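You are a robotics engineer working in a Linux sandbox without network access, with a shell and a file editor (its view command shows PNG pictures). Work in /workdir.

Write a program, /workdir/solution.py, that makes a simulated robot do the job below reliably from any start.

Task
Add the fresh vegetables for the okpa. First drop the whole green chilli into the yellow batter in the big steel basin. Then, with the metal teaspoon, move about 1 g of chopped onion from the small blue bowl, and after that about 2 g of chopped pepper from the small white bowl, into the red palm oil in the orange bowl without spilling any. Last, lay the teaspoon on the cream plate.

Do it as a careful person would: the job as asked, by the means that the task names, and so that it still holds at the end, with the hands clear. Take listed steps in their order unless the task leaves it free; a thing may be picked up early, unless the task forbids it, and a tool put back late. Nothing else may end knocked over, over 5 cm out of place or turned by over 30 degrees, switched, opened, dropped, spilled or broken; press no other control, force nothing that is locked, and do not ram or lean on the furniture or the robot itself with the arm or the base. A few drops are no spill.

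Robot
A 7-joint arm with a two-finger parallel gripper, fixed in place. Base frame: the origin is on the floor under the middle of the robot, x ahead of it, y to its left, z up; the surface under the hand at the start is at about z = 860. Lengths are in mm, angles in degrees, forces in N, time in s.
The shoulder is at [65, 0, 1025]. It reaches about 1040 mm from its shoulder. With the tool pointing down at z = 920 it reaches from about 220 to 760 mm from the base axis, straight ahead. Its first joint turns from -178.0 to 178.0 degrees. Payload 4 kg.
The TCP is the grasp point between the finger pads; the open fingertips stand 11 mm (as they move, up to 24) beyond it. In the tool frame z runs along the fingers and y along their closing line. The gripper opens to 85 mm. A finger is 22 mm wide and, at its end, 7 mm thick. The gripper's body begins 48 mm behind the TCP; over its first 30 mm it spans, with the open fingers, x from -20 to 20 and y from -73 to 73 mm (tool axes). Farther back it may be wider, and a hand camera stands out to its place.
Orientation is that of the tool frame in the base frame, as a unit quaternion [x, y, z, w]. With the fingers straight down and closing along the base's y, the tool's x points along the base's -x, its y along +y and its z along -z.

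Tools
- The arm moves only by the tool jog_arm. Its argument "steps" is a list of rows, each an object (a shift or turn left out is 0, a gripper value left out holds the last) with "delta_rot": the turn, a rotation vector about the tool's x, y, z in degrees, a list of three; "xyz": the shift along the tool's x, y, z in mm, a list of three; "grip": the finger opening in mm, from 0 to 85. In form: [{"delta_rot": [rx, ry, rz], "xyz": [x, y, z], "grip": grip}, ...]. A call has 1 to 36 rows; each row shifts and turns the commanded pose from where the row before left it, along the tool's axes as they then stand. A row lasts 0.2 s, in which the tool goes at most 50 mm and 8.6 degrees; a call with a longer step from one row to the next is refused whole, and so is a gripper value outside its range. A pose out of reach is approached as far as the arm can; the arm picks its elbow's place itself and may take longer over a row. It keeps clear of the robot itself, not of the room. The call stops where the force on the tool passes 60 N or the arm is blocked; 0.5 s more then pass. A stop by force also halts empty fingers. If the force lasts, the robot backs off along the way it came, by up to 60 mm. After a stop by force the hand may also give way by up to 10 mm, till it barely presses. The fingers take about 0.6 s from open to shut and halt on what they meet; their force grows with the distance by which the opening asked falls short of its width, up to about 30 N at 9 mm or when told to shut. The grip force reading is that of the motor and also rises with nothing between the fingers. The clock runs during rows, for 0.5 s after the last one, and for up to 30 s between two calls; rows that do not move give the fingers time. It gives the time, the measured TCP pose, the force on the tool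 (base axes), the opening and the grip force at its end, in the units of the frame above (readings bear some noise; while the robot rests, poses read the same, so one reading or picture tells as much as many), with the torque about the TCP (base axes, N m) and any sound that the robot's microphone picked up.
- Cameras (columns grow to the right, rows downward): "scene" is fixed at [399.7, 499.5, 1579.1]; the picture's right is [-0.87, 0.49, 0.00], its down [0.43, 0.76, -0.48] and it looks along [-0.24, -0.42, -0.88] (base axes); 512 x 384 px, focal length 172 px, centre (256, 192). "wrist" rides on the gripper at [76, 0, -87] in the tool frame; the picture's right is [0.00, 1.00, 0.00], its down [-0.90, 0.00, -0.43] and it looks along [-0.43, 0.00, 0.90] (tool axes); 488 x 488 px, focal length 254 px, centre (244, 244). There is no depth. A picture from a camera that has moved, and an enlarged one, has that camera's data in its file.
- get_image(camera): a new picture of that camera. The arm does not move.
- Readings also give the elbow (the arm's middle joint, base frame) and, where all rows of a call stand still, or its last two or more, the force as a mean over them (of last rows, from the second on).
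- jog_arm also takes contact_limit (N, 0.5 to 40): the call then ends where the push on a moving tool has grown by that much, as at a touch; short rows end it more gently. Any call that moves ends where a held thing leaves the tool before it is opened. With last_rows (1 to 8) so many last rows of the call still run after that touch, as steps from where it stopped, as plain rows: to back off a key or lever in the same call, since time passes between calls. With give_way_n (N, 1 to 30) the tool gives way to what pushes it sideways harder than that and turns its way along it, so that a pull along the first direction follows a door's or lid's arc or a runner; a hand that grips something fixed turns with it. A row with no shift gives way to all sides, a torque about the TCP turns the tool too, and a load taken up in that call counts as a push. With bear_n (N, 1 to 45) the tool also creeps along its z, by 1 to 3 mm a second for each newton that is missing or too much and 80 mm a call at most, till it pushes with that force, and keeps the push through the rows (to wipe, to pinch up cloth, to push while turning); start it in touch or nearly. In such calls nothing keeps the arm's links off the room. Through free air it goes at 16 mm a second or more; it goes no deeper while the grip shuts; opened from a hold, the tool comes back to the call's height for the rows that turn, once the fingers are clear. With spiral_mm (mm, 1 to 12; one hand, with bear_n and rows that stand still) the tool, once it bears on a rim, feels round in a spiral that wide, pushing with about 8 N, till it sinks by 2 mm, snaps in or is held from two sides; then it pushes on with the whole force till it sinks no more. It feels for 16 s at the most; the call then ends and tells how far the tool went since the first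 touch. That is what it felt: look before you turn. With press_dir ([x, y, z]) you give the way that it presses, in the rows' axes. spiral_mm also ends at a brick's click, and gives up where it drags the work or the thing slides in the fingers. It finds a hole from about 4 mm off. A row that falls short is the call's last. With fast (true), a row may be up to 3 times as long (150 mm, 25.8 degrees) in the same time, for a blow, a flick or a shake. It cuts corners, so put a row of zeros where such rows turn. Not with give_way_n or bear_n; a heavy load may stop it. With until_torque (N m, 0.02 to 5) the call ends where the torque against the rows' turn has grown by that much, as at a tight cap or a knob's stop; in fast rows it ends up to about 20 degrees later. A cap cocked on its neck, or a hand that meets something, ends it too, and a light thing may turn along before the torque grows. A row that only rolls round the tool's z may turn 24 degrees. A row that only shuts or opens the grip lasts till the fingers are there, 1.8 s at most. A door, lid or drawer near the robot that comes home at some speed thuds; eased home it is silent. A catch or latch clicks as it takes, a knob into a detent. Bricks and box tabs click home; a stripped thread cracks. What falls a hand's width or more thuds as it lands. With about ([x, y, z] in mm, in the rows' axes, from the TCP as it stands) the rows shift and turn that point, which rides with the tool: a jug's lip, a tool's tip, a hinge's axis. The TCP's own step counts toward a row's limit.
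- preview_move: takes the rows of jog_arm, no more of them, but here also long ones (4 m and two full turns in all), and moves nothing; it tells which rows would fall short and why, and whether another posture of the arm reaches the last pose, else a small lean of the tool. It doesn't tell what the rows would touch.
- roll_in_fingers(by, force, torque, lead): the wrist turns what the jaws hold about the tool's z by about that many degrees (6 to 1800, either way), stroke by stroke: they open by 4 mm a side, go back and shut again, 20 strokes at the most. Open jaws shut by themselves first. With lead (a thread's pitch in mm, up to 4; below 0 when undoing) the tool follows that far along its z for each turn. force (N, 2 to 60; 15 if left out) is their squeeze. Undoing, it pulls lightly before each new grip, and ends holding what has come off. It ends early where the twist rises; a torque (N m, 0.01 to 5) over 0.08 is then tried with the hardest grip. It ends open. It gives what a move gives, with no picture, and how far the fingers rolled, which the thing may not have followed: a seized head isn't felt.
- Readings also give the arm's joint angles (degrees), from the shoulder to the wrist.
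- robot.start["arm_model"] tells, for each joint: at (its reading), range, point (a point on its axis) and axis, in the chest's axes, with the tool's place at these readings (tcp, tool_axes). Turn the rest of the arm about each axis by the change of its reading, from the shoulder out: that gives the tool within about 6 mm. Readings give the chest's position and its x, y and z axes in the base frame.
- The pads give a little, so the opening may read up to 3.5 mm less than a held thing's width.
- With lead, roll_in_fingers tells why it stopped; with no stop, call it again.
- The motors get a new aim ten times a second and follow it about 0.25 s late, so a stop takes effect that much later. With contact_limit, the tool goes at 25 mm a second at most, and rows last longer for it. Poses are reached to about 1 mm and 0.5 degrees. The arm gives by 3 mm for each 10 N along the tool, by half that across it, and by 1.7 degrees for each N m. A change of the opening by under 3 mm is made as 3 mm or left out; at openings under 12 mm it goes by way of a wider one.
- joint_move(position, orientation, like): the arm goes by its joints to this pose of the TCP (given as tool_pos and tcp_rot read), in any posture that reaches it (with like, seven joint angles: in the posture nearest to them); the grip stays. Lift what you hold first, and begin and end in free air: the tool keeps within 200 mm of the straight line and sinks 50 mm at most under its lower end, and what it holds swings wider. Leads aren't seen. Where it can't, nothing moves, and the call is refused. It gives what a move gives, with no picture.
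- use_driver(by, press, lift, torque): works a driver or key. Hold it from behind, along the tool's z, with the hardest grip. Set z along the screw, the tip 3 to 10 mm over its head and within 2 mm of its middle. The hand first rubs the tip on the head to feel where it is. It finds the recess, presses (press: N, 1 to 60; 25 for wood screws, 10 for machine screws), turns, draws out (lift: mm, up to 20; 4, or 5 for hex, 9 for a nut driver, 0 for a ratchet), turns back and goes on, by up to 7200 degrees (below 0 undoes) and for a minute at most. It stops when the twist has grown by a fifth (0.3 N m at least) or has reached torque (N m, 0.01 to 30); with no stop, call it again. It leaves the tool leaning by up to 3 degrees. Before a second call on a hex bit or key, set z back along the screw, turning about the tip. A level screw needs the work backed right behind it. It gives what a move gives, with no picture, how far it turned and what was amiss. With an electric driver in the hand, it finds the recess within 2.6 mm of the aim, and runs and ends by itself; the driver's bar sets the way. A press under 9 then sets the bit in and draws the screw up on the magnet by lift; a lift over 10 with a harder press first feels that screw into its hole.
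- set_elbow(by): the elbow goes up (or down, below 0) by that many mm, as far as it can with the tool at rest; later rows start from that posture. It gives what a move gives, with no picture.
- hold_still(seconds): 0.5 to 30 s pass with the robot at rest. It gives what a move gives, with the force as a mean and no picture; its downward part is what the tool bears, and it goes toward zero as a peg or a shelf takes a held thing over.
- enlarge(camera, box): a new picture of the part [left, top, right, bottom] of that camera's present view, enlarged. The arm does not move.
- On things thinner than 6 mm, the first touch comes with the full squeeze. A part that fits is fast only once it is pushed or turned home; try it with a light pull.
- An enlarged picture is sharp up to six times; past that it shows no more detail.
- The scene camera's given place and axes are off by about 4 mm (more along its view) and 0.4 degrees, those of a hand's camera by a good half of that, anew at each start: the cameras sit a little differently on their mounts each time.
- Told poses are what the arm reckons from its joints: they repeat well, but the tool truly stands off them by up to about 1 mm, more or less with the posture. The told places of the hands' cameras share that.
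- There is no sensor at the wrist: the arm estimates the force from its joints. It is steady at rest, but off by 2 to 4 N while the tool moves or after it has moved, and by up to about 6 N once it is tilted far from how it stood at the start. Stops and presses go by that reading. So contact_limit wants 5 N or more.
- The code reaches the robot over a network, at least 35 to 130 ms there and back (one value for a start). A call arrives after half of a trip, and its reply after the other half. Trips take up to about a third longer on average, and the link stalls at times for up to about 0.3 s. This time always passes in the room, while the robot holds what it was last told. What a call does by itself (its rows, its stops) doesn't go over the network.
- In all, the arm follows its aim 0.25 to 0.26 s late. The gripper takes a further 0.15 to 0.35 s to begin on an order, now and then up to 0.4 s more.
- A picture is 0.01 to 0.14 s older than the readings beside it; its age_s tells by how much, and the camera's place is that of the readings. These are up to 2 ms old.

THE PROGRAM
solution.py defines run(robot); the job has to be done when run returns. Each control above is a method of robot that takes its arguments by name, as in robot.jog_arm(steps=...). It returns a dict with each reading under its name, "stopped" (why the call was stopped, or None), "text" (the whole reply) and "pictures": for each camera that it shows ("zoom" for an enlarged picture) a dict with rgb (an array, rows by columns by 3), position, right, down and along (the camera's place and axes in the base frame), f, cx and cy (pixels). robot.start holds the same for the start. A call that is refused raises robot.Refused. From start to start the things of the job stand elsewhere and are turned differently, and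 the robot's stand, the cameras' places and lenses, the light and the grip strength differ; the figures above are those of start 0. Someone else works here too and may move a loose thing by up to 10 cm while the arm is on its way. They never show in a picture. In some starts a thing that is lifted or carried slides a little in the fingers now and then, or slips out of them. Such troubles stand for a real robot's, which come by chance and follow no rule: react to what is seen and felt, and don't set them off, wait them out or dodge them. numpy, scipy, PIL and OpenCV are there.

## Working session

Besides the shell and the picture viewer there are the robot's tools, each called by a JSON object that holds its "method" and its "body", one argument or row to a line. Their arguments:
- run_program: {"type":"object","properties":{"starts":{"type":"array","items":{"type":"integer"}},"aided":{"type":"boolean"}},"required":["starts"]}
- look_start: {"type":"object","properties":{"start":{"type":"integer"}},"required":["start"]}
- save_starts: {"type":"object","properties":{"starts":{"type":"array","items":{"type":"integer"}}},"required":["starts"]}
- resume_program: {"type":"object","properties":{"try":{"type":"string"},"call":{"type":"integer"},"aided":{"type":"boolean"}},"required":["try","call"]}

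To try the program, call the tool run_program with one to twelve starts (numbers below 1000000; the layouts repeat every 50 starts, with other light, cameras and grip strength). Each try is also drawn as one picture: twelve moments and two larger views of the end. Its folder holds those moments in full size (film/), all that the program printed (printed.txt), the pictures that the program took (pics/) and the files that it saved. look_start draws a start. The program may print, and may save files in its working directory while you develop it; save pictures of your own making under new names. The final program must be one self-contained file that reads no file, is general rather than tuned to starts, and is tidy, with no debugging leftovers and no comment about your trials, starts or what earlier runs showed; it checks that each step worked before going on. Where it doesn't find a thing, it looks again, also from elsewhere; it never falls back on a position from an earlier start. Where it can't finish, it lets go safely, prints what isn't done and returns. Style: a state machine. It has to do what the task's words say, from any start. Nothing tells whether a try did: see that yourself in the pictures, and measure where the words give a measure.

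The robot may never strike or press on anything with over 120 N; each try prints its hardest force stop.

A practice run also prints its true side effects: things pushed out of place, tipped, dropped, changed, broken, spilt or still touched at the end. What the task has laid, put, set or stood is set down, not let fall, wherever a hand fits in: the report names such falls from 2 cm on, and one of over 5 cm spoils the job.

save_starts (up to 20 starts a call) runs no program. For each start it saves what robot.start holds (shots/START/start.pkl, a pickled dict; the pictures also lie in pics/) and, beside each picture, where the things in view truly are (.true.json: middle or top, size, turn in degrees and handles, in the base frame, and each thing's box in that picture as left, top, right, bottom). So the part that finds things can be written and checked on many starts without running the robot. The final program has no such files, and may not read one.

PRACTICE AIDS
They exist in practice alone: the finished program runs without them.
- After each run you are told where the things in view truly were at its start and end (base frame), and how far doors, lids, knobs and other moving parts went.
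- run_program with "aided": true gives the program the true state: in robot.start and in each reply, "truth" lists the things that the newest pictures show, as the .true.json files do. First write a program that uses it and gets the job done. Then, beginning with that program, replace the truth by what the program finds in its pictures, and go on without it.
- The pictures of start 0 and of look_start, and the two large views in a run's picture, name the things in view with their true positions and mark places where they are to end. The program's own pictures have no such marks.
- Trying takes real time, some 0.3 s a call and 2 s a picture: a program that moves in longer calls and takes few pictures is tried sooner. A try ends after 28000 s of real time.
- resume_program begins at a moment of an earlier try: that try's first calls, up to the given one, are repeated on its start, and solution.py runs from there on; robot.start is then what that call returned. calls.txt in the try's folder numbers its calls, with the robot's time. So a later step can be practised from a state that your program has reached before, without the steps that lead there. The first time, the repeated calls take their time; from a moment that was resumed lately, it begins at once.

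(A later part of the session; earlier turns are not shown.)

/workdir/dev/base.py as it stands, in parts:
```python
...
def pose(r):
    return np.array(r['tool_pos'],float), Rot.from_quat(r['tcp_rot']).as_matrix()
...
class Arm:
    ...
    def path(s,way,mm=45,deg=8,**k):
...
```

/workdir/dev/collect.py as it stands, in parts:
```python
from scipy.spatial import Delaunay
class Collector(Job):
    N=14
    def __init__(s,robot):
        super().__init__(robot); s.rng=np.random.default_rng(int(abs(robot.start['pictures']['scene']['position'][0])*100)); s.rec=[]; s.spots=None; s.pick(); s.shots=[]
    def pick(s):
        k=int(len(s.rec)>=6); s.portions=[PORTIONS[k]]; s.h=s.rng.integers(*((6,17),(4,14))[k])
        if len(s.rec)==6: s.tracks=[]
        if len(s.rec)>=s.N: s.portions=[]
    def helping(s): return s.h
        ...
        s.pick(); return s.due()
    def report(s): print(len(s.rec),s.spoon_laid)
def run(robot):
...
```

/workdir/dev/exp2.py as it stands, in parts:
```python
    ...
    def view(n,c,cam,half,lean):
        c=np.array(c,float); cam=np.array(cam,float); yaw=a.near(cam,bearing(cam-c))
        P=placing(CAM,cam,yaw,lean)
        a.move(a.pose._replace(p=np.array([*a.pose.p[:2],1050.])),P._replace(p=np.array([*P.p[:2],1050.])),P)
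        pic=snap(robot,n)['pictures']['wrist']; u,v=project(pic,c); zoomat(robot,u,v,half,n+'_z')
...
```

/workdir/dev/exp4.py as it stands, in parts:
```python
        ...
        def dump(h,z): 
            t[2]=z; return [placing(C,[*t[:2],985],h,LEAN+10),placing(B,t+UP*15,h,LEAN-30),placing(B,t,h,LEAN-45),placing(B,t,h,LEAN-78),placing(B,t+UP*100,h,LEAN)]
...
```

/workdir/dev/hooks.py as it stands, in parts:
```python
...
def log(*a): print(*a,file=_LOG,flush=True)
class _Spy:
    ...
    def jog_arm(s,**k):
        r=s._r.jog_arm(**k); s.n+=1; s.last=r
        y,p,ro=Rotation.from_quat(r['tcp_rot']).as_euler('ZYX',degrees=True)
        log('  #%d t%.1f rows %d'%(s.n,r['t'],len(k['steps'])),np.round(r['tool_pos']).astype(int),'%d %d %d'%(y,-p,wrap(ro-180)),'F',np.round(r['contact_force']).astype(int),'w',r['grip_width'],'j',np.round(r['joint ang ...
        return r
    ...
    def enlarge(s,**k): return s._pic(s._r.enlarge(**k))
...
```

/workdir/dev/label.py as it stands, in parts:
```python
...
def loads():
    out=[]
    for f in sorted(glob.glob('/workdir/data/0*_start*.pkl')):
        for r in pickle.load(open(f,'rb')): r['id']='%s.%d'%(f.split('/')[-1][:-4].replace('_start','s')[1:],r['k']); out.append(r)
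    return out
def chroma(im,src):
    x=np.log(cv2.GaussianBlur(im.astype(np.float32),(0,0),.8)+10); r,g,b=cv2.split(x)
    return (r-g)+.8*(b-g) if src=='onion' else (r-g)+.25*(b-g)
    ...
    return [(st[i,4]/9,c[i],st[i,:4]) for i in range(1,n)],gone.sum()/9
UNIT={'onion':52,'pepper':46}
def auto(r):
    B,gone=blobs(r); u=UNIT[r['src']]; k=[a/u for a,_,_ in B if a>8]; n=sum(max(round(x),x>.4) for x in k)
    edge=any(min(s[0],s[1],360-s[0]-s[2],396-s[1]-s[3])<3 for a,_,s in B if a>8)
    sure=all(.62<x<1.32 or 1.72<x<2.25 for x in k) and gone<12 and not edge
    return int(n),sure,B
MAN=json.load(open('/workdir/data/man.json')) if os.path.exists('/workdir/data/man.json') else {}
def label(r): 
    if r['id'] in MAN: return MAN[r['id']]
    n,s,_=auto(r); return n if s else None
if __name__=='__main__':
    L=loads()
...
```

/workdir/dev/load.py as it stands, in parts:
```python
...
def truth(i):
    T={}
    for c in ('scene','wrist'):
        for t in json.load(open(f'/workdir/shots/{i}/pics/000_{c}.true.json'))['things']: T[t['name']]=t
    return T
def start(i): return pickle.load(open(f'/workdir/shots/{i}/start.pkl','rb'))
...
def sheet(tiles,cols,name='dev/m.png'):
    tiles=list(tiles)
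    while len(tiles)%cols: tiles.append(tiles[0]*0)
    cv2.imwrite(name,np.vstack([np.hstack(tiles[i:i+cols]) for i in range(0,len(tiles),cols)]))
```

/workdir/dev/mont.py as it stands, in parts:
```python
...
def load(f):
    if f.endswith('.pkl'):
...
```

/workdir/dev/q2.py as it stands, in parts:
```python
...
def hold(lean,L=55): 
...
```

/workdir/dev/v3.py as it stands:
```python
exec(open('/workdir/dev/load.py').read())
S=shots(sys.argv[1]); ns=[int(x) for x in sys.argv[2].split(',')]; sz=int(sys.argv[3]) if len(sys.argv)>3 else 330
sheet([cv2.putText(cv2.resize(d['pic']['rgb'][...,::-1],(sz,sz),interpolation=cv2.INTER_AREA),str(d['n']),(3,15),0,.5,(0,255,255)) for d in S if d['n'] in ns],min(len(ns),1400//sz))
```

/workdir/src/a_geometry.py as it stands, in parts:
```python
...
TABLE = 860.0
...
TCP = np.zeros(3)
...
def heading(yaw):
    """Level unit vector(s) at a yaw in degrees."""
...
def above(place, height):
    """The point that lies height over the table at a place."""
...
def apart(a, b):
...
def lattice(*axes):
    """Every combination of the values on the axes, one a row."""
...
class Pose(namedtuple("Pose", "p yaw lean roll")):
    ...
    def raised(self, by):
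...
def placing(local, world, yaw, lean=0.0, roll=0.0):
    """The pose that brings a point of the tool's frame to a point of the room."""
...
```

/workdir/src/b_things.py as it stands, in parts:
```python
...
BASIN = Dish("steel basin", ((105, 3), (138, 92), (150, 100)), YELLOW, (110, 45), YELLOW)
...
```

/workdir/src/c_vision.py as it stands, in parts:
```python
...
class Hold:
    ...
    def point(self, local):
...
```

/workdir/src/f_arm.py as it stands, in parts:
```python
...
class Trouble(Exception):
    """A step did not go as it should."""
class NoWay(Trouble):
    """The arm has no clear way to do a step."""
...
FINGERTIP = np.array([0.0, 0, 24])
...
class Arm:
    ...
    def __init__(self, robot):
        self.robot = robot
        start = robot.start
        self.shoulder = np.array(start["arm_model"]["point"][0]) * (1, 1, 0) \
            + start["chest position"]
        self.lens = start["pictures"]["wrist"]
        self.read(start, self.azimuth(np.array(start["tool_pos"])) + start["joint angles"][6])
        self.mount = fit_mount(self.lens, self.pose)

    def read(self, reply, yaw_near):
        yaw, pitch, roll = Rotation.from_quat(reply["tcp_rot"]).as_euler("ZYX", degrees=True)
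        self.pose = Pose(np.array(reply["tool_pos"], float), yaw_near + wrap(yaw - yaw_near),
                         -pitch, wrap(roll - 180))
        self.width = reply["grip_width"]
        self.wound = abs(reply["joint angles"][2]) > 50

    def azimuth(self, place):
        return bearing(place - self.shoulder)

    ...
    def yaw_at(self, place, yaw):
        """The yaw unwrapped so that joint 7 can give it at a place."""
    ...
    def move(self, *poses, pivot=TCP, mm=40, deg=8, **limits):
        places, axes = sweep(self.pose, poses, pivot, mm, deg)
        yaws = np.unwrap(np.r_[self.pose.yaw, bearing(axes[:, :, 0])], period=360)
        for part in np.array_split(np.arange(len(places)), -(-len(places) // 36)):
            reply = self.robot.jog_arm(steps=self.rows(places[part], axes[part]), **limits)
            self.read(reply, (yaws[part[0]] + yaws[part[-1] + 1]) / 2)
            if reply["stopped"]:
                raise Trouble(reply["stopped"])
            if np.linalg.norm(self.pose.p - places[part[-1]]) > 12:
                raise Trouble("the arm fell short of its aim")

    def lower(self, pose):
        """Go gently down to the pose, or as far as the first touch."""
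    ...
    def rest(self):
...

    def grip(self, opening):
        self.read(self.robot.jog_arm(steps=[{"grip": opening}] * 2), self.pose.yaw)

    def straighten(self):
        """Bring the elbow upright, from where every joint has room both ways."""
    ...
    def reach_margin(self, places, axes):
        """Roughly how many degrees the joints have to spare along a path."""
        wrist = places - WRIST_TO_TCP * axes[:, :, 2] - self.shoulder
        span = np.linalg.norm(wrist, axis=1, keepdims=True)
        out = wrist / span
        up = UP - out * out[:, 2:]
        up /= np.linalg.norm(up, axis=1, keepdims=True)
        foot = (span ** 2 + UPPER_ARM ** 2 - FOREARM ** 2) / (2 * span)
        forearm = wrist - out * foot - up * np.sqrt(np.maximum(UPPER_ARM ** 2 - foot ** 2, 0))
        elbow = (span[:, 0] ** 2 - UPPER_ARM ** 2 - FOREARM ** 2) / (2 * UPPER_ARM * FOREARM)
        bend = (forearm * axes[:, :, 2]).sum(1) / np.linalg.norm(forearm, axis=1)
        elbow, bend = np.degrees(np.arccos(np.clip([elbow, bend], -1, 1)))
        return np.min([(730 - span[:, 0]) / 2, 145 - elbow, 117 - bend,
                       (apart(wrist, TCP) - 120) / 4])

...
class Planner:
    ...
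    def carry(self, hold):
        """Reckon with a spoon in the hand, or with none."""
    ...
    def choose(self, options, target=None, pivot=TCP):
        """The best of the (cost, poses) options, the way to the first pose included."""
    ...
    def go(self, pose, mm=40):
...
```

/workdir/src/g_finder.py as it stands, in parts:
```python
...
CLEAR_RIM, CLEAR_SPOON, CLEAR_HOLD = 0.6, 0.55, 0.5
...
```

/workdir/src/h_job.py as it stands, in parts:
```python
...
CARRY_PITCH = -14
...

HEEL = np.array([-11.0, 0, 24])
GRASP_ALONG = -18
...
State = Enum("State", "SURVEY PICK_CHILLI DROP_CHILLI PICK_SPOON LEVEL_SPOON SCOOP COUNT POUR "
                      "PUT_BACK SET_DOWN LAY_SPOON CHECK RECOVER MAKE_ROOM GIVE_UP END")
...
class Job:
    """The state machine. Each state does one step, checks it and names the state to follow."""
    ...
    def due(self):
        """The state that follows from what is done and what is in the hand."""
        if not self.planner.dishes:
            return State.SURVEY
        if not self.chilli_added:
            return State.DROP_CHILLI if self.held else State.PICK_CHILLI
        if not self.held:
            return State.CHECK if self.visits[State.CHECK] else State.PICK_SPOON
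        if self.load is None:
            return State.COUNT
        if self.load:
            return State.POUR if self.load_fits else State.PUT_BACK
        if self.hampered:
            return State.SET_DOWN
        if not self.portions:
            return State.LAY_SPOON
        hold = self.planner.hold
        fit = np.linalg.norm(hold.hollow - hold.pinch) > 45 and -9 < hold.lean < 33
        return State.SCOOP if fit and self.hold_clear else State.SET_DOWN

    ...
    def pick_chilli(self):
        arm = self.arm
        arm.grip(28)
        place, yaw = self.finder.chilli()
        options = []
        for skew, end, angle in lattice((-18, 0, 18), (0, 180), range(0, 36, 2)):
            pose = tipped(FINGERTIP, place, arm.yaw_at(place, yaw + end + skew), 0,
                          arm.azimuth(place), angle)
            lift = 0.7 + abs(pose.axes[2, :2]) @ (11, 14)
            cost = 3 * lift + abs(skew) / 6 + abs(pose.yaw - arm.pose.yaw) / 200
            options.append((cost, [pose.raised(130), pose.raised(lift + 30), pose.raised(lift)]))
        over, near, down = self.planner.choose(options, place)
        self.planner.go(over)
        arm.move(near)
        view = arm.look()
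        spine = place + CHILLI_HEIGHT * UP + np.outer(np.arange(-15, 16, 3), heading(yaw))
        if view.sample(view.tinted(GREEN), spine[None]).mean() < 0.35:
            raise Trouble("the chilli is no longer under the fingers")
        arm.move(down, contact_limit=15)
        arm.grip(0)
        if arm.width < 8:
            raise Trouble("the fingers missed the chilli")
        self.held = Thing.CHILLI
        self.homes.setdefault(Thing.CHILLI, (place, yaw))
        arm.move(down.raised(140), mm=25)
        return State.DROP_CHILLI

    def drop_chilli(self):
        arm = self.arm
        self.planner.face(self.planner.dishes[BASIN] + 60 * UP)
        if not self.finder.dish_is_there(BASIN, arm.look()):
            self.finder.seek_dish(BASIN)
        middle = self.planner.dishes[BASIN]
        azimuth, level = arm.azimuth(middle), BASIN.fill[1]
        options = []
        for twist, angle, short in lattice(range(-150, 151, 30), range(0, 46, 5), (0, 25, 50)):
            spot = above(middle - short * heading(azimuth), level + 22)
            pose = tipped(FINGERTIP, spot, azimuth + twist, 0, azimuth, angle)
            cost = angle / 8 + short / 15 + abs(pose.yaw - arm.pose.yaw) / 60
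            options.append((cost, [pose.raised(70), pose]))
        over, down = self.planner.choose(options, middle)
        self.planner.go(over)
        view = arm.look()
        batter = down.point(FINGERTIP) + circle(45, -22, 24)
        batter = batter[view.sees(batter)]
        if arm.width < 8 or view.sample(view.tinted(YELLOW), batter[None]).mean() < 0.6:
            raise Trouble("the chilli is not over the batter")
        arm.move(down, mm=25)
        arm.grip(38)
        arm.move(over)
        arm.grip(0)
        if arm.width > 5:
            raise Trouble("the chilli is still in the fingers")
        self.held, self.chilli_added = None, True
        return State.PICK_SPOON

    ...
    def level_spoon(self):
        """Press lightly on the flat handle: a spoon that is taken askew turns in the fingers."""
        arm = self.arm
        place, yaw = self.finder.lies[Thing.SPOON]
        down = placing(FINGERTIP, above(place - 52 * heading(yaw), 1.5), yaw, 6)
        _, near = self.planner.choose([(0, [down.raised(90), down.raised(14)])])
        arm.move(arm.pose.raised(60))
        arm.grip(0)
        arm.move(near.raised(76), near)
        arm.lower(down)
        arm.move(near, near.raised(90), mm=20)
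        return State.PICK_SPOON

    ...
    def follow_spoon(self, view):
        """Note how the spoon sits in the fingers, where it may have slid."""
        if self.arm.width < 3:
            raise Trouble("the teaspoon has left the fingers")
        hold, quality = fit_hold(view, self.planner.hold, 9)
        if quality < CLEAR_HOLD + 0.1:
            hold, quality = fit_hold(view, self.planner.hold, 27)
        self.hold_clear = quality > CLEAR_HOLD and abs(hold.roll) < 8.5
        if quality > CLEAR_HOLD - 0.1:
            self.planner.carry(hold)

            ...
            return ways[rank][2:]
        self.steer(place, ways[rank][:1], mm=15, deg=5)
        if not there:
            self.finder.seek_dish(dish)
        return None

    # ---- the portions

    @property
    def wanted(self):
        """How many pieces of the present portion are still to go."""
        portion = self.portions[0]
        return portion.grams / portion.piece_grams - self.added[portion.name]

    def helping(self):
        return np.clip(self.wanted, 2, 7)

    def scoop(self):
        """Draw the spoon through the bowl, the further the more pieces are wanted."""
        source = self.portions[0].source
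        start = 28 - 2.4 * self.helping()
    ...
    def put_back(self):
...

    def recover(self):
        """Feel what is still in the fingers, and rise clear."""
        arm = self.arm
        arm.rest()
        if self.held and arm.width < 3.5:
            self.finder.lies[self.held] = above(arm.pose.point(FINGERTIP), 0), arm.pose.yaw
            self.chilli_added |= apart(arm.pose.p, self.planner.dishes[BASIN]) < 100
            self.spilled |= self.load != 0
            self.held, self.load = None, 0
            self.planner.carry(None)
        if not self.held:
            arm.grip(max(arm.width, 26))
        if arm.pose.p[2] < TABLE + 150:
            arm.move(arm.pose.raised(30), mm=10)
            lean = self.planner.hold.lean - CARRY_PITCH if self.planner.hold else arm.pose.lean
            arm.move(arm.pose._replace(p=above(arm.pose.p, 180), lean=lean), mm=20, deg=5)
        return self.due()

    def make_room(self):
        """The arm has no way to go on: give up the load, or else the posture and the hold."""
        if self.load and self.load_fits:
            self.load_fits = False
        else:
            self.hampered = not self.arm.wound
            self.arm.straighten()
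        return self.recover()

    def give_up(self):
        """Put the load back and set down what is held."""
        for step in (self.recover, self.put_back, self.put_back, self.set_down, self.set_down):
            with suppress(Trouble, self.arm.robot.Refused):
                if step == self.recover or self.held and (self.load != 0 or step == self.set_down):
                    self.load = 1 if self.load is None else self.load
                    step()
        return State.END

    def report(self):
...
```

```bash
cd /workdir; sed -n 120,195p runs/032_start17/log.txt | grep -v picture | cut -c1-105 | sed -n '1,14p;28,42p;52,80p'; echo ==19; sed -n 360,381p runs/032_start19/log.txt | grep -v picture| cut -c1-105; echo ==20; sed -n 80,89p runs/032_start20/log.txt | grep -v picture| cut -c1-105
```

```text
  #85 t114.0 rows 2 [  96 -449  954] 119 12 0 F [0 0 1] w 26.1 j [ -75   32   12 -154]  
  #86 t115.4 rows 4 [  96 -448  984] 119 12 0 F [-1  0  0] w 26.1 j [ -75   30   13 -154]  
  #87 t116.5 rows 3 [  96 -448 1040] 119 12 0 F [ 0  0 -1] w 26.1 j [ -74   28   14 -153]  
PICK_SPOON load 0 {}
  #88 t118.0 rows 2 [  96 -448 1040] 119 12 0 F [ 0  0 -1] w 20.1 j [ -74   28   14 -153]  
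  #90 t119.4 rows 4 [ 118 -450 1174] 119 4 3 F [-1 -1  0] w 20.1 j [ -72   23   14 -156]  
    fit_spoon r-8 q0.71 err [ 1.   0.8 -7. ] tilt 13
  #93 t121.7 rows 5 [ 100 -455  976] 120 12 0 F [ 0 -1  1] w 20.1 j [ -74   32   13 -153]  
  #94 t122.6 rows 2 [ 100 -455  917] 120 12 0 F [0 1 2] w 20.1 j [ -75   35   12 -154]  
    fit_spoon r-9 q0.76 err [ 0.9  1.6 -7. ] tilt 13
LEVEL_SPOON load 0 {}
MAKE_ROOM load 0 {}
  #96 t125.2 rows 9 [  94 -398 1080] -174 9 0 F [ 0 -1 -1] w 20.1 j [-78  12   0 -98]  
  #97 joint_move t126.1 [-78  13   0  87  10  82 -99] None
RECOVER load 0 {}
  #111 t142.6 rows 2 [  95 -399 1080] -174 10 0 F [0 0 0] w 26.1 j [-77  13   1 -99]  
PICK_SPOON load 0 {}
  #112 t143.8 rows 2 [  95 -399 1080] -174 10 0 F [0 0 0] w 20.1 j [-77  13   1 -99]  
  #114 t146.3 rows 10 [ 119 -448 1173] 120 5 3 F [ 0  1 -1] w 20.1 j [ -72   23   15 -154]  
    fit_spoon r-10 q0.72 err [ 0.9  0.8 -7. ] tilt 13
  #117 t148.7 rows 5 [ 100 -455  977] 120 11 0 F [0 0 1] w 20.1 j [ -74   31   14 -152]  
  #118 t149.6 rows 2 [ 100 -455  917] 120 11 0 F [-1  0  0] w 20.1 j [ -73   35   15 -152]  
    fit_spoon r-10 q0.76 err [ 1.   1.4 -7. ] tilt 13
  #120 t151.6 rows 1 [ 100 -454  886] 120 12 0 F [0 0 2] w 20.1 j [ -74   37   13 -153]  
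  #121 t152.9 rows 2 [ 100 -454  886] 120 12 0 F [0 0 1] w 7.3 j [ -74   37   13 -153]  
  #122 t154.8 rows 7 [  94 -451 1006] 120 12 0 F [-1  0  0] w 7.3 j [ -74   30   14 -152]  
    fit_hold #123 [55  1 29 13 -1 -4] q0.65 depth 17 | err [ 0  0 -1] pitch 1/8
SCOOP load 0 {}
  #125 t158.8 rows 14 [ 328 -198  987] -158 12 0 F [-2 -1  1] w 6.9 j [ -38   14  -12 -138]  
    fit_hold #133 [54  3 32 14 -3 -9] q0.58 depth 19 | err [1 0 2] pitch -14/20
    fit_hold #133 [54  3 32 14 -3 -9] q0.58 depth 19 | err [1 0 2] pitch -14/20
spots 20
  #136 t176.8 rows 5 [ 208 -172  970] -147 27 0 F [-1  0 -1] w 6.9 j [ -37    7  -20 -142]  
    fit_hold #137 [54  3 32 14 -3 -4] q0.61 depth 20 | err [0 0 2] pitch -14/20
  #140 t182.3 rows 23 [ 213 -285  966] -147 -60 0 F [ 3  0 -1] w 2.6 j [-107   36  -10  -31]  
  #141 t185.7 rows 14 [ 209 -172  970] -147 27 0 F [-1 -1  1] w 2.6 j [ -37    6  -19 -142]  
RECOVER load 0 {}
==19
  #263 t393.5 rows 3 [417 248 954] 123 21 0 F [-1  2  1] w 6.4 j [ 21  25   2 115]  
    fit_hold #264 [43  0 36 21  0  2] q0.67 depth 19 | err [ 1  1 -1] pitch -0/5
    rim white bowl 0.94 [-0.5 -0.3]
  #265 t396.1 rows 8 [400 275 958] 123 -30 0 F [0 1 0] w 5.9 j [66 30 12 59]  
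  #266 t402.5 rows 29 [411 258 964] 123 33 0 F [0 2 1] w 5.9 j [ 10  28  -6 122]  
COUNT load None {}
    fit_hold #267 [39  0 37 26  1  4] q0.63 depth 17 | err [ 2  0 -1] pitch -8/12
  #269 t405.6 rows 10 [411 258 986] 123 39 0 F [-1  0  0] w 5.9 j [  7  29  -7 124]  
    fit_hold #270 [39  0 37 26  0  2] q0.53 depth 17 | err [ 1  0 -3] pitch -14/17
    fit_hold #270 [39  0 37 26  0  2] q0.53 depth 17 | err [ 1  0 -3] pitch -14/17
  #273 t410.1 rows 10 [402  23 970] 118 39 0 F [0 2 0] w 5.9 j [-18  30   1 147]  
    fit_hold #274 [39 -1 37 24  0  5] q0.58 depth 19 | err [ 1 -1  0] pitch -16/18
    fit_hold #274 [39 -1 37 24  0  5] q0.58 depth 19 | err [ 1 -1  0] pitch -16/18
  #277 t413.6 rows 23 [472  57 963] 119 34 0 F [-2  2  2] w 0.0 j [-12  34   0 139] stopped in row 6: the
==20
  #48 t72.5 rows 2 [297 288 917] -129 11 0 F [0 1 0] w 20.0 j [ 25  31 -37 162]  
    fit_spoon r1 q0.73 err [-0.3 -0.6 -7. ] tilt 0
  #50 t74.6 rows 1 [299 288 886] -129 12 0 F [0 1 0] w 20.0 j [ 26  34 -36 160]  
  #51 t76.0 rows 2 [299 288 887] -129 12 0 F [0 1 0] w 6.8 j [ 26  34 -36 160]  
  #52 t78.1 rows 7 [ 299  289 1006] -129 12 0 F [ 0  1 -2] w 6.8 j [ 24  25 -39 166]  
    fit_hold #53 [54  0 30 12  0  0] q0.72 depth 19 | err [1 1 0] pitch -0/3
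SCOOP load 0 {}
  #55 t81.3 rows 10 [376 473 992] 165 11 0 F [ 0  0 -1] w 0.0 j [ 41  44 -23 107] stopped in row 10: the 
```

```bash
cd /workdir; awk '/PICK_CHILLI/{f=1} /PICK_SPOON/{f=0} f' runs/032_start16/log.txt | grep -v picture | cut -c1-120; cat runs/032_start16/printed.txt; ls runs/032_start16 | grep -v pkl; for r in runs/0[23]*; do [ -f $r/log.txt ] && awk '/PICK_CHILLI/{f=1} /DROP_CHILLI/{f=0} f' $r/log.txt | grep " w " | tail -1 | sed 's/.* w \([0-9.]*\).*/\1/'; done | tr '\n' ' '
```

```text
PICK_CHILLI load 0 {}
  #21 t37.8 rows 2 [ 527  -52 1226] 90 12 -8 F [-1  0  1] w 27.6 j [-15  20   1 101]  
  #23 t43.4 rows 21 [ 273  589 1172] 70 11 0 F [-1  1  0] w 27.6 j [70 42  0  0]  
  #26 t46.9 rows 10 [ 288  644 1013] 141 1 -5 F [-1 -1  0] w 27.6 j [68 54 -8 69]  
  #27 t48.2 rows 3 [290 643 916] 141 1 -5 F [-1  0  0] w 27.6 j [67 54 -9 68]  
  #29 t50.0 rows 1 [290 643 886] 141 1 -5 F [0 0 0] w 27.6 j [67 56 -9 67]  
  #30 t51.5 rows 2 [289 643 887] 141 1 -5 F [0 0 2] w 11.5 j [67 55 -9 67]  
  #31 t53.3 rows 6 [ 289  643 1024] 141 2 -5 F [ 0  1 -1] w 11.2 j [ 68  55 -10  69]  
DROP_CHILLI load 0 {}
  #33 t56.4 rows 12 [ 519  456 1212] 108 20 -13 F [0 0 0] w 11.2 j [37 38 -6 63]  
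    rim steel basin 0.95 [-0.3  1.7]
  #36 t59.6 rows 8 [ 638  658 1015] 108 19 -34 F [ 0 -1  1] w 11.2 j [50 61  3 52]  
  #38 t61.0 rows 3 [636 659 946] 108 19 -34 F [ 0 -3  1] w 11.2 j [51 61  5 53]  
  #39 t63.1 rows 2 [636 659 946] 108 19 -34 F [ 0 -1  2] w 37.9 j [51 61  5 53]  
  #40 t64.1 rows 2 [ 636  659 1016] 108 20 -34 F [ 0 -1 -1] w 37.9 j [51 60  5 53]  
  #41 t65.6 rows 2 [ 636  659 1016] 108 19 -34 F [ 0 -1  0] w 0.0 j [51 60  5 53]  
POUR: no clear way was found
9 False
calls.txt
film
film.png
log.txt
pics
printed.txt
solution.py
13.5 14.0 0.0 14.0 11.5 12.2 14.0 12.1 14.3 14.1 13.2 14.4 14.0 12.3 14.1 13.6 14.0 12.5 13.9 14.4 14.4 11.2 12.9 14.0 14.3 14.3 14.1 
```

```bash
cd /workdir; python dev/v3.py runs/032_start16 25,28,34,37 350; grep -l "w 11.5" runs/0[23]*/log.txt; python - <<'E'
exec(open('/workdir/dev/load.py').read())
for i in (16,14,0): print(truth(i).get('chilli pepper'))
print(start(16)['text'][:600])
E
```

```text
runs/025_start4/log.txt
runs/026_start4/log.txt
runs/032_start16/log.txt
{'name': 'chilli pepper', 'centre': [293.0, 641.0, 866.0], 'size': [75.0, 15.0, 16.0], 'yaw': -39.0, 'tilt': 28, 'foot_top_z': [851.0, 882.0], 'box': [455, 195, 488, 230]}
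{'name': 'chilli pepper', 'centre': [384.0, 555.0, 866.0], 'size': [75.0, 15.0, 16.0], 'yaw': -9.0, 'tilt': 28, 'foot_top_z': [851.0, 882.0], 'box': [322, 349, 334, 376]}
{'name': 'chilli pepper', 'centre': [284.0, 597.0, 866.0], 'size': [75.0, 15.0, 16.0], 'yaw': 166.0, 'tilt': 28, 'foot_top_z': [851.0, 882.0], 'box': [366, 277, 382, 299]}
t: 0.0
tool_pos: [245.2, 285.2, 1151.2]
tcp_rot: [0.0, 1.0, 0.0, 0.0]
contact_force: [0.0, 0.0, 0.0]
ft_torque: [0.0, 0.0, 0.0]
grip_width: 85.2
gripper_force: 0.0
joint angles: [56.5, 3.6, -0.2, 83.5, 0.0, 92.9, 123.2]
elbow: [78.9, 19.0, 1445.0]
chest position: [-0.1, 0.1, 1024.9]
chest axes: [[1.0, 0.0004, 0.0], [-0.0004, 1.0, 0.0], [0.0, 0.0, 1.0]]
```

View /workdir/dev/m.png

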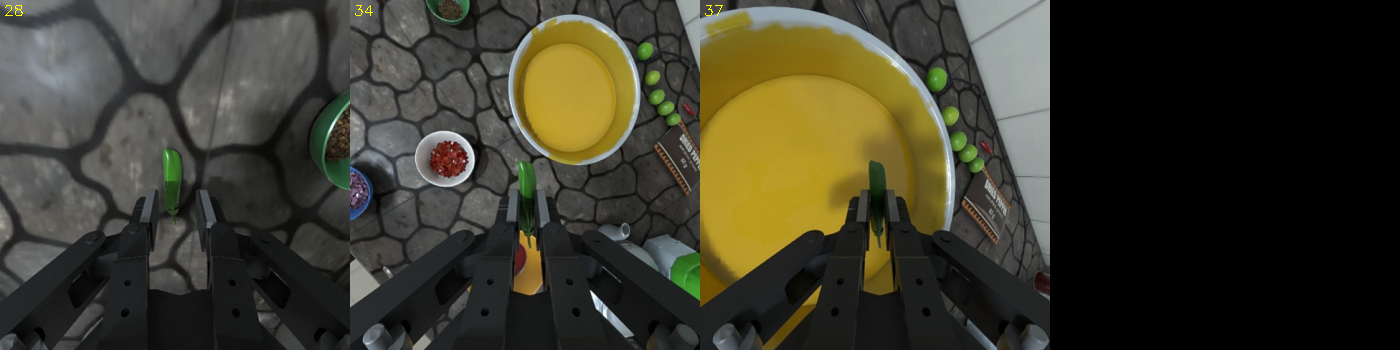

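```bash
cd /workdir; cat > solution.py <<'E'
def run(robot):
    for g in (0,):
        r=robot.jog_arm(steps=[{"grip":g}]*2); print(g,r['grip_width'],r['gripper_force'])
    r=robot.jog_arm(steps=[{"grip":28}]*2)
    r=robot.jog_arm(steps=[{"xyz":[0,0,-30]}]*2)
E
```

```text
(no output)
```

{"method": "resume_program", "body": {
  "try": "032_start16",
  "call": 29
}}

```text
start 16: the program ran to its end; ended at 54 s after 3 calls; force stops 0; side effects: chilli broken; picture: runs/033_start16/film.png
truly, at the start (base frame, mm): chilli pepper middle [293.0, 641.0, 866.0], turned -39.0 degrees; steel basin middle [647.0, 668.0, 910.0], turned 150.0 degrees; teaspoon middle [372.0, 143.0, 867.0], turned -48.0 degrees; blue bowl middle [234.0, 359.0, 884.0], turned 79.0 degrees; orange bowl middle [594.0, 255.0, 893.0], turned -45.0 degrees; white bowl middle [411.0, 468.0, 884.0], turned -35.0 degrees; cream plate middle [682.0, -32.0, 879.0], turned 18.0 degrees
truly, at the end (base frame, mm): chilli pepper middle [294.0, 642.0, 866.0], turned -38.0 degrees; steel basin middle [647.0, 668.0, 910.0], turned 150.0 degrees; teaspoon middle [372.0, 143.0, 867.0], turned -48.0 degrees; blue bowl middle [234.0, 359.0, 884.0], turned 79.0 degrees; orange bowl middle [594.0, 255.0, 893.0], turned -45.0 degrees; white bowl middle [411.0, 468.0, 884.0], turned -35.0 degrees; cream plate middle [682.0, -32.0, 879.0], turned 18.0 degrees; small green bowl middle [346.0, 785.0, 878.0], turned -45.0 degrees; wrapped seasoning cube middle [275.0, 834.0, 865.0], turned -33.0 degrees; wrapped seasoning cube middle [301.0, 870.0, 865.0], turned 36.0 degrees; wrapped seasoning cube middle [268.0, 870.0, 865.0], turned 5.0 degrees; wrapped seasoning cube middle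 [226.0, 870.0, 865.0], turned -12.0 degrees; wooden stirring stick middle [35.0, 643.0, 866.0], turned -45.0 degrees; okpa tin middle [99.0, 834.0, 891.0], turned -45.0 degrees; okpa tin middle [155.0, 898.0, 891.0], turned -45.0 degrees; ladle middle [325.0, 962.0, 904.0], turned -37.0 degrees
truly, parts that move: top counter drawer slides from 0 (shut) to 475 (open) mm: 0 at the start, 0 to 0 on the way, 0 at the end
0 11.5 41.2
```

```bash
cd /workdir; cat > solution.py <<'E'
def run(robot):
    for g in (16,15,14,13,12.2,11,10):
        r=robot.jog_arm(steps=[{"grip":g}]*2); a=r['grip_width'],r['gripper_force']
        r=robot.jog_arm(steps=[{"xyz":[0,0,-15]}]*2); print(g,a,r['grip_width'],r['gripper_force'])
        r=robot.jog_arm(steps=[{"xyz":[0,0,15]}]*2)
        r=robot.jog_arm(steps=[{"grip":28}]*2)
    r=robot.jog_arm(steps=[{"xyz":[0,0,-30]}]*2)
E
```

```text
(no output)
```

{"method": "resume_program", "body": {
  "try": "032_start16",
  "call": 29
}}

```text
start 16: the program ran to its end; ended at 88 s after 29 calls; force stops 0; side effects: none; picture: runs/034_start16/film.png
truly, at the start (base frame, mm): chilli pepper middle [293.0, 641.0, 866.0], turned -39.0 degrees; steel basin middle [647.0, 668.0, 910.0], turned 150.0 degrees; teaspoon middle [372.0, 143.0, 867.0], turned -48.0 degrees; blue bowl middle [234.0, 359.0, 884.0], turned 79.0 degrees; orange bowl middle [594.0, 255.0, 893.0], turned -45.0 degrees; white bowl middle [411.0, 468.0, 884.0], turned -35.0 degrees; cream plate middle [682.0, -32.0, 879.0], turned 18.0 degrees
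truly, at the end (base frame, mm): chilli pepper middle [303.0, 650.0, 866.0], turned -42.0 degrees; steel basin middle [647.0, 668.0, 910.0], turned 150.0 degrees; teaspoon middle [372.0, 143.0, 867.0], turned -48.0 degrees; blue bowl middle [234.0, 359.0, 884.0], turned 79.0 degrees; orange bowl middle [594.0, 255.0, 893.0], turned -45.0 degrees; white bowl middle [411.0, 468.0, 884.0], turned -35.0 degrees; cream plate middle [682.0, -32.0, 879.0], turned 18.0 degrees; small green bowl middle [346.0, 785.0, 878.0], turned -45.0 degrees; wrapped seasoning cube middle [275.0, 834.0, 865.0], turned -33.0 degrees; wrapped seasoning cube middle [301.0, 870.0, 865.0], turned 36.0 degrees; wrapped seasoning cube middle [268.0, 870.0, 865.0], turned 5.0 degrees; wrapped seasoning cube middle [226.0, 870.0, 865.0], turned -12.0 degrees; wooden stirring stick middle [35.0, 643.0, 866.0], turned -45.0 degrees; okpa tin middle [99.0, 834.0, 891.0], turned -45.0 degrees; okpa tin middle [155.0, 898.0, 891.0], turned -45.0 degrees; ladle middle [325.0, 962.0, 904.0], turned -37.0 degrees
16 (15.6, 0.0) 15.6 0.0
15 (14.8, 1.2) 14.4 0.1
14 (14.8, 3.3) 14.8 2.9
13 (13.7, 37.6) 13.7 0.1
12.2 (12.4, 0.0) 12.4 0.0
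11 (10.8, 0.0) 10.3 0.0
10 (10.3, 0.6) 10.3 0.0
```

```bash
cd /workdir; cat > solution.py <<'E'
import cv2, numpy as np
def run(robot):
    T=[]
    def pic():
        T.append(cv2.resize(robot.enlarge(camera='wrist',box=[184,180,304,330])['pictures']['zoom']['rgb'],(200,250))[...,::-1])
    for g in (11,9):
        r=robot.jog_arm(steps=[{"grip":g}]*2); a=r['grip_width'],r['gripper_force']; pic()
        r=robot.jog_arm(steps=[{"xyz":[0,0,-25]}]*3); print(g,a,r['grip_width'],r['gripper_force']); pic()
        r=robot.jog_arm(steps=[{"xyz":[0,0,25]}]*3)
        r=robot.jog_arm(steps=[{"grip":28}]*2); pic()
    r=robot.jog_arm(steps=[{"xyz":[0,0,-30]}]*2)
    cv2.imwrite('s.png',np.hstack(T))
E
```

```text
(no output)
```

{"method": "resume_program", "body": {
  "try": "032_start16",
  "call": 29
}}

```text
start 16: the program ran to its end; ended at 62 s after 15 calls; force stops 0; side effects: none; picture: runs/035_start16/film.png
truly, at the start (base frame, mm): chilli pepper middle [293.0, 641.0, 866.0], turned -39.0 degrees; steel basin middle [647.0, 668.0, 910.0], turned 150.0 degrees; teaspoon middle [372.0, 143.0, 867.0], turned -48.0 degrees; blue bowl middle [234.0, 359.0, 884.0], turned 79.0 degrees; orange bowl middle [594.0, 255.0, 893.0], turned -45.0 degrees; white bowl middle [411.0, 468.0, 884.0], turned -35.0 degrees; cream plate middle [682.0, -32.0, 879.0], turned 18.0 degrees
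truly, at the end (base frame, mm): chilli pepper middle [294.0, 642.0, 866.0], turned -38.0 degrees; steel basin middle [647.0, 668.0, 910.0], turned 150.0 degrees; teaspoon middle [372.0, 143.0, 867.0], turned -48.0 degrees; blue bowl middle [234.0, 359.0, 884.0], turned 79.0 degrees; orange bowl middle [594.0, 255.0, 893.0], turned -45.0 degrees; white bowl middle [411.0, 468.0, 884.0], turned -35.0 degrees; cream plate middle [682.0, -32.0, 879.0], turned 18.0 degrees; small green bowl middle [346.0, 785.0, 878.0], turned -45.0 degrees; wrapped seasoning cube middle [275.0, 834.0, 865.0], turned -33.0 degrees; wrapped seasoning cube middle [301.0, 870.0, 865.0], turned 36.0 degrees; wrapped seasoning cube middle [268.0, 870.0, 865.0], turned 5.0 degrees; wrapped seasoning cube middle [226.0, 870.0, 865.0], turned -12.0 degrees; wooden stirring stick middle [35.0, 643.0, 866.0], turned -45.0 degrees; okpa tin middle [99.0, 834.0, 891.0], turned -45.0 degrees; okpa tin middle [155.0, 898.0, 891.0], turned -45.0 degrees; ladle middle [325.0, 962.0, 904.0], turned -37.0 degrees
11 (13.9, 16.1) 13.9 15.7
9 (13.7, 22.9) 13.7 22.8
```

```bash
cd /workdir; n=$(grep -n "out of reach" runs/032_start18/log.txt | head -1 | cut -d: -f1); sed -n "$((n-22)),$((n+14))p" runs/032_start18/log.txt | grep -v -E "picture|fit_hold|rim" | cut -c1-130; echo; sed -n 155,166p runs/032_start20/log.txt | cut -c1-130
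```

```text
  #369 t561.0 rows 16 [275 193 994] 106 -59 0 F [-2 -1  0] w 6.8 j [88 37 25 36]  
  #370 t563.9 rows 11 [287 147 994] 105 15 0 F [2 0 2] w 6.8 j [69 -6 51 94]  
PUT_BACK load 1 {}
  #374 t565.9 rows 2 [287 146 973] 105 29 0 F [ 3 -1  2] w 6.8 j [ 60   5  65 130]  
  #375 t567.3 rows 4 [289 138 948] 105 15 0 F [ 2 -1  2] w 6.8 j [ 70   2  60 108]  
  #377 t571.8 rows 17 [274 193 994] 105 -60 0 F [-3  0  1] w 6.8 j [99 41 42 45]  
  #378 t574.6 rows 11 [286 147 994] 105 15 0 F [0 0 2] w 6.8 j [84 -8 63 90]  
PUT_BACK load 1 {}
  #382 t576.6 rows 2 [288 146 973] 105 29 0 F [2 0 1] w 6.8 j [104 -17  93 104]  
  #383 t578.1 rows 4 [289 138 948] 105 15 0 F [1 0 2] w 6.8 j [108  -6  93  99]  
  #385 t584.0 rows 16 [288 149 971] 105 -25 0 F [0 0 2] w 6.8 j [176 -40  89   2]  ['out of reach, approached as far as the arm ca
RECOVER load 1 {}
  #387 t587.0 rows 4 [ 288  149 1002] 105 -25 0 F [0 2 1] w 6.8 j [173 -38  86   5]  
  #388 t590.1 rows 12 [ 288  148 1040] 105 29 0 F [1 0 2] w 6.8 j [129 -66  48  19]  
PUT_BACK load 1 {}
  #390 t591.5 rows 3 [286 146 973] 105 29 0 F [3 0 3] w 6.8 j [129 -72  55  18]  
  #391 t592.9 rows 4 [289 138 948] 106 15 0 F [ 3 -2  2] w 6.8 j [135 -62  60  14]  
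  #393 t596.3 rows 17 [288 149 971] 105 -25 0 F [-3  0  1] w 6.8 j [175 -38  92   4]  ['out of reach, approached as far as the arm
RECOVER load 1 {}
  #395 t599.4 rows 4 [ 288  149 1001] 105 -25 0 F [ 0  0 -1] w 6.8 j [173 -35  88   7]  
  #396 t602.4 rows 12 [ 288  148 1040] 105 29 0 F [2 1 2] w 6.8 j [129 -66  48  19]  
PUT_BACK load 1 {}

  #101 t140.3 rows 2 [430 516 916] -133 6 0 F [0 1 0] w 20.0 j [ 50  58 -15 168]  
  #102 picture
    fit_spoon r10 q0.67 err [-0.4 -1.6 -7. ] tilt 18
  #103 t142.5 rows 1 [431 520 885] -133 6 0 F [0 1 1] w 20.0 j [ 50  60 -15 168]  
  #104 t143.9 rows 2 [431 520 885] -133 6 0 F [0 1 1] w 6.8 j [ 50  60 -15 168]  
  #105 t145.5 rows 7 [430 519 979] -132 5 0 F [ 0  0 -1] w 0.0 j [ 51  58 -15 169] stopped in row 6: the held thing left the tool;
RECOVER load 0 {}
  #107 t148.6 rows 2 [430 519 979] -132 5 0 F [0 1 0] w 25.9 j [ 51  59 -15 169]  
  #108 t150.0 rows 4 [ 430  520 1010] -132 5 0 F [ 0  0 -1] w 25.9 j [ 53  61 -15 171]  
  #109 t151.2 rows 2 [ 430  519 1024] -132 5 0 F [ 0  1 -2] w 25.9 j [ 54  64 -14 172]  ['out of reach, approached as far as the a
RECOVER load 0 {}
  #111 t153.9 rows 2 [ 430  519 1024] -132 5 0 F [0 0 0] w 25.9 j [ 54  64 -14 172]  
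```

```bash
cd /workdir; cat > dev/slips.py <<'E'
import re,glob,sys
for f in sorted(sum([glob.glob('runs/%s*/log.txt'%p) for p in sys.argv[1:]],[])):
    st='';t0=None;out=[];pw=99
    for l in open(f):
        if l[0].isupper(): st=l.split()[0]
        m=re.match(r'  #\d+ t([\d.]+) rows \d+ \[\s*(-?\d+)\s+(-?\d+)\s+(\d+)\].* w ([\d.]+)',l)
        if not m: continue
        t,w=float(m[1]),float(m[5])
        if st.startswith('PICK') and pw>18 and 4<w<16: 
            t0=t; out.append(st[5].lower())
        if 'left the tool' in l: out[-1]+='!%.1fs@%d'%(t-t0,int(m[4])-884)
        pw=w
    print(f.split('/')[1],' '.join(out))
E
python dev/slips.py 024 025 026 027 029 032
```

```text
024_start1 c sTraceback (most recent call last):
  File "/workdir/dev/slips.py", line 11, in <module>
    if 'left the tool' in l: out[-1]+='!%.1fs@%d'%(t-t0,int(m[4])-884)
                             ~~~^^^^
IndexError: list index out of range
```

```bash
cd /workdir; sed -i "s/if 'left the tool' in l:/if 'left the tool' in l and out:/" dev/slips.py; python dev/slips.py 025 026 027 029 032
```

```text
025_start1 c s
025_start4 c s
025_start5 c s
026_start1 c s!1.5s@123 s!1.8s@123
026_start4 c s!1.5s@92 s s
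027_start1 c s!4.2s@120 s!1.4s@60 s s!1.5s@70 s s s s s
027_start2 c s
027_start3 c s
029_start10 c s!1.3s@70 s s!1.6s@90 s
029_start11 c s
029_start12 c s s s
029_start13 c s!5.1s@104
029_start6 c s s s
029_start7 c s s
029_start8 c s
029_start9 c s s
032_start14 c s s s s
032_start15 c s s
032_start16 c s
032_start17 c s!1.3s@75 s!1.5s@70 s
032_start18 c s
032_start19 c s s!122.0s@79 s s
032_start20 c s!5.3s@108 s!1.6s@95 s s s s
032_start21 c s
```

```bash
cd /workdir; python - <<'E'
p='src/f_arm.py'; s=open(p).read()
s=s.replace('''        self.lens = start["pictures"]["wrist"]
''','''        self.lens = start["pictures"]["wrist"]
        self.opening = start["grip_width"]
''')
s=s.replace('abs(reply["joint angles"][2]) > 50','abs(reply["joint angles"][2]) > 40')
s=s.replace('''    def azimuth(self, place):''','''    @property
    def holding(self):
        return self.width > self.opening + 1.2

    def azimuth(self, place):''')
s=s.replace('''            if reply["stopped"]:
                raise Trouble(reply["stopped"])
            if np.linalg.norm(self.pose.p - places[part[-1]]) > 12:
                raise Trouble("the arm fell short of its aim")
''','''            if reply["stopped"]:
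                raise Trouble(reply["stopped"])
            if np.linalg.norm(self.pose.p - places[part[-1]]) > 12:
                raise NoWay("the arm fell short of its aim")
''')
s=s.replace('''    def grip(self, opening):
''','''    def grip(self, opening):
        self.opening = opening
''')
s=s.replace("(apart(wrist, TCP) - 120) / 4])","(apart(wrist, TCP) - 120) / 12])")
open(p,'w').write(s)

p='src/h_job.py'; s=open(p).read()
s=s.replace('''HEEL = np.array''','''CHILLI_GRIP = 10
HEEL = np.array''')
s=s.replace('''        arm.grip(0)
        if arm.width < 8:
            raise Trouble("the fingers missed the chilli")''','''        arm.grip(CHILLI_GRIP)
        if not arm.holding:
            raise Trouble("the fingers missed the chilli")''')
s=s.replace("if arm.width < 8 or view.sample","if not arm.holding or view.sample")
s=s.replace('''        arm.grip(0)
        if arm.width > 5:
            raise Trouble("the chilli is still''','''        arm.grip(CHILLI_GRIP)
        if arm.holding:
            raise Trouble("the chilli is still''')
s=s.replace('''        if self.arm.width < 3:
            raise Trouble("the teaspoon has left the fingers")
''','''        if not self.arm.holding:
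            raise Trouble("the teaspoon has left the fingers")
''')
s=s.replace("self.hold_clear = quality > CLEAR_HOLD and abs(hold.roll) < 8.5","self.hold_clear = quality > CLEAR_HOLD and abs(hold.roll) < 8.5 and self.arm.width > 4")
s=s.replace("hold.pinch) > 45","hold.pinch) > 47")
a=s.index('        down = placing(FINGERTIP, above(place - 52'); b=s.index('        return State.PICK_SPOON',a)
s=s[:a]+'''        presses = [(abs(skew) / 45 + along / 10,
                    placing(FINGERTIP, above(place + along * heading(yaw), 1.5),
                            arm.yaw_at(place, yaw + skew), lean))
                   for along, skew, lean in lattice((-52, -42), range(-180, 180, 45), (6, -6))]
        arm.move(arm.pose.raised(90))
        arm.grip(0)
        over, near, down = self.planner.choose(
            [(cost + abs(down.yaw - arm.pose.yaw) / 90, [down.raised(120), down.raised(14), down])
             for cost, down in presses])
        self.planner.go(over)
        arm.move(near)
        arm.lower(down)
        arm.move(near, over, mm=25)
'''+s[b:]
a=s.index('    def recover(self):'); b=s.index('    def give_up(self):')
s=s[:a]+'''    def recover(self):
        """Feel what is still in the fingers, and rise clear."""
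        arm = self.arm
        arm.rest()
        if self.held and not arm.holding:
            self.finder.lies[self.held] = above(arm.pose.point(FINGERTIP), 0), arm.pose.yaw
            self.chilli_added |= apart(arm.pose.p, self.planner.dishes[BASIN]) < 100
            self.spilled |= self.load != 0
            self.held, self.load = None, 0
            self.planner.carry(None)
        if not self.held:
            arm.grip(max(arm.width, 26))
        if arm.pose.p[2] < TABLE + 150:
            lean = self.planner.hold.lean - CARRY_PITCH if self.planner.hold else arm.pose.lean
            with suppress(NoWay):
                arm.move(arm.pose.raised(30), mm=10)
                arm.move(arm.pose._replace(p=above(arm.pose.p, 180), lean=lean), mm=20, deg=5)
        return self.due()

    def make_room(self):
        """The arm has no way to go on: give up the load, or else the posture or the hold."""
        self.recover()
        if self.load and self.load_fits:
            self.load_fits = False
        else:
            self.hampered = not self.arm.wound
            self.arm.straighten()
        return self.due()

'''+s[b:]
open(p,'w').write(s)

p='dev/collect.py'; s=open(p).read()
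s=s.replace("    def report(s)","    def put_back(s):\n        r=Job.put_back(s); s.load=0; return s.due()\n    def report(s)")
s=s.replace("class Collector(Job):","PATIENCE[State.MAKE_ROOM]=14\nclass Collector(Job):")
open(p,'w').write(s)
E
sed -i "s/UNIT={'onion':52,'pepper':46}/UNIT={'onion':64,'pepper':64}/" dev/label.py; python dev/label.py; tail -1 data/pre.log; grep -n "FINGERTIP, above(place + along" -B3 -A14 src/h_job.py | head -5
```

```text
onion [ 1  7  5  6  3  5 15 61 74 30  5  2  0  3  2  6  7  5  1  1  0]
pepper [ 8  1  5  3  5 10 12 50 96 27  1  1  1  1  5  8  8  6  4  1  0]
181 36
49999 2670s [0.769 0.363]
185-        arm = self.arm
186-        place, yaw = self.finder.lies[Thing.SPOON]
187-        presses = [(abs(skew) / 45 + along / 10,
188:                    placing(FINGERTIP, above(place + along * heading(yaw), 1.5),
189-                            arm.yaw_at(place, yaw + skew), lean))
```

```bash
cd /workdir; cat > dev/l2.py <<'E'
exec(open('/workdir/dev/label.py').read().split("if __name__")[0])
L=[r for r in loads() if r['id'] not in MAN]; sel=L[:int(sys.argv[1])]; T=[]; Z=190
for i,r in enumerate(sel):
    n,sure,B=auto(r); im=r['B'].astype(np.float32); a=chroma(r['A'],r['src'])
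    im=np.clip(255*(im/max(np.percentile(im,99),120))**.8,0,255).astype(np.uint8)
    big=[b for b in B if b[0]>20]
    for ar,c,s in B:
        if ar>8: cv2.rectangle(im,(s[0]-3,s[1]-3),(s[0]+s[2]+3,s[1]+s[3]+3),(0,255,0) if ar>26 else (0,255,255),1)
    if big:
        P=np.array([b[1] for b in big]); c=(P.min(0)+P.max(0))/2; h=max((P.max(0)-P.min(0)).max()/2+45,95)
    else: c,h=np.array([180,198]),190
    im=cv2.resize(cv2.getRectSubPix(im,(int(2*h),)*2,tuple(map(float,c))),(Z,Z),interpolation=cv2.INTER_AREA)[...,::-1].copy()
    cv2.putText(im,'%d:'%i,(2,14),0,.5,(255,255,255),2); cv2.putText(im,str(n),(Z-30,18),0,.65,(0,255,255),2); im[-1]=im[:,-1]=255; T.append(im)
sheet(T,7); json.dump([(r['id'],auto(r)[0]) for r in sel],open('data/pending.json','w')); print(len(L))
E
cat > dev/l3.py <<'E'
import json,sys,os
M=json.load(open('data/man.json')) if os.path.exists('data/man.json') else {}
P=json.load(open('data/pending.json')); fix=dict(x.split('=') for x in sys.argv[1:])
for i,(k,n) in enumerate(P): v=fix.get(str(i),n); M[k]=None if v=='x' else int(v)
json.dump(M,open('data/man.json','w')); print(len(M))
E
python dev/l2.py 42
```

```text
181
```

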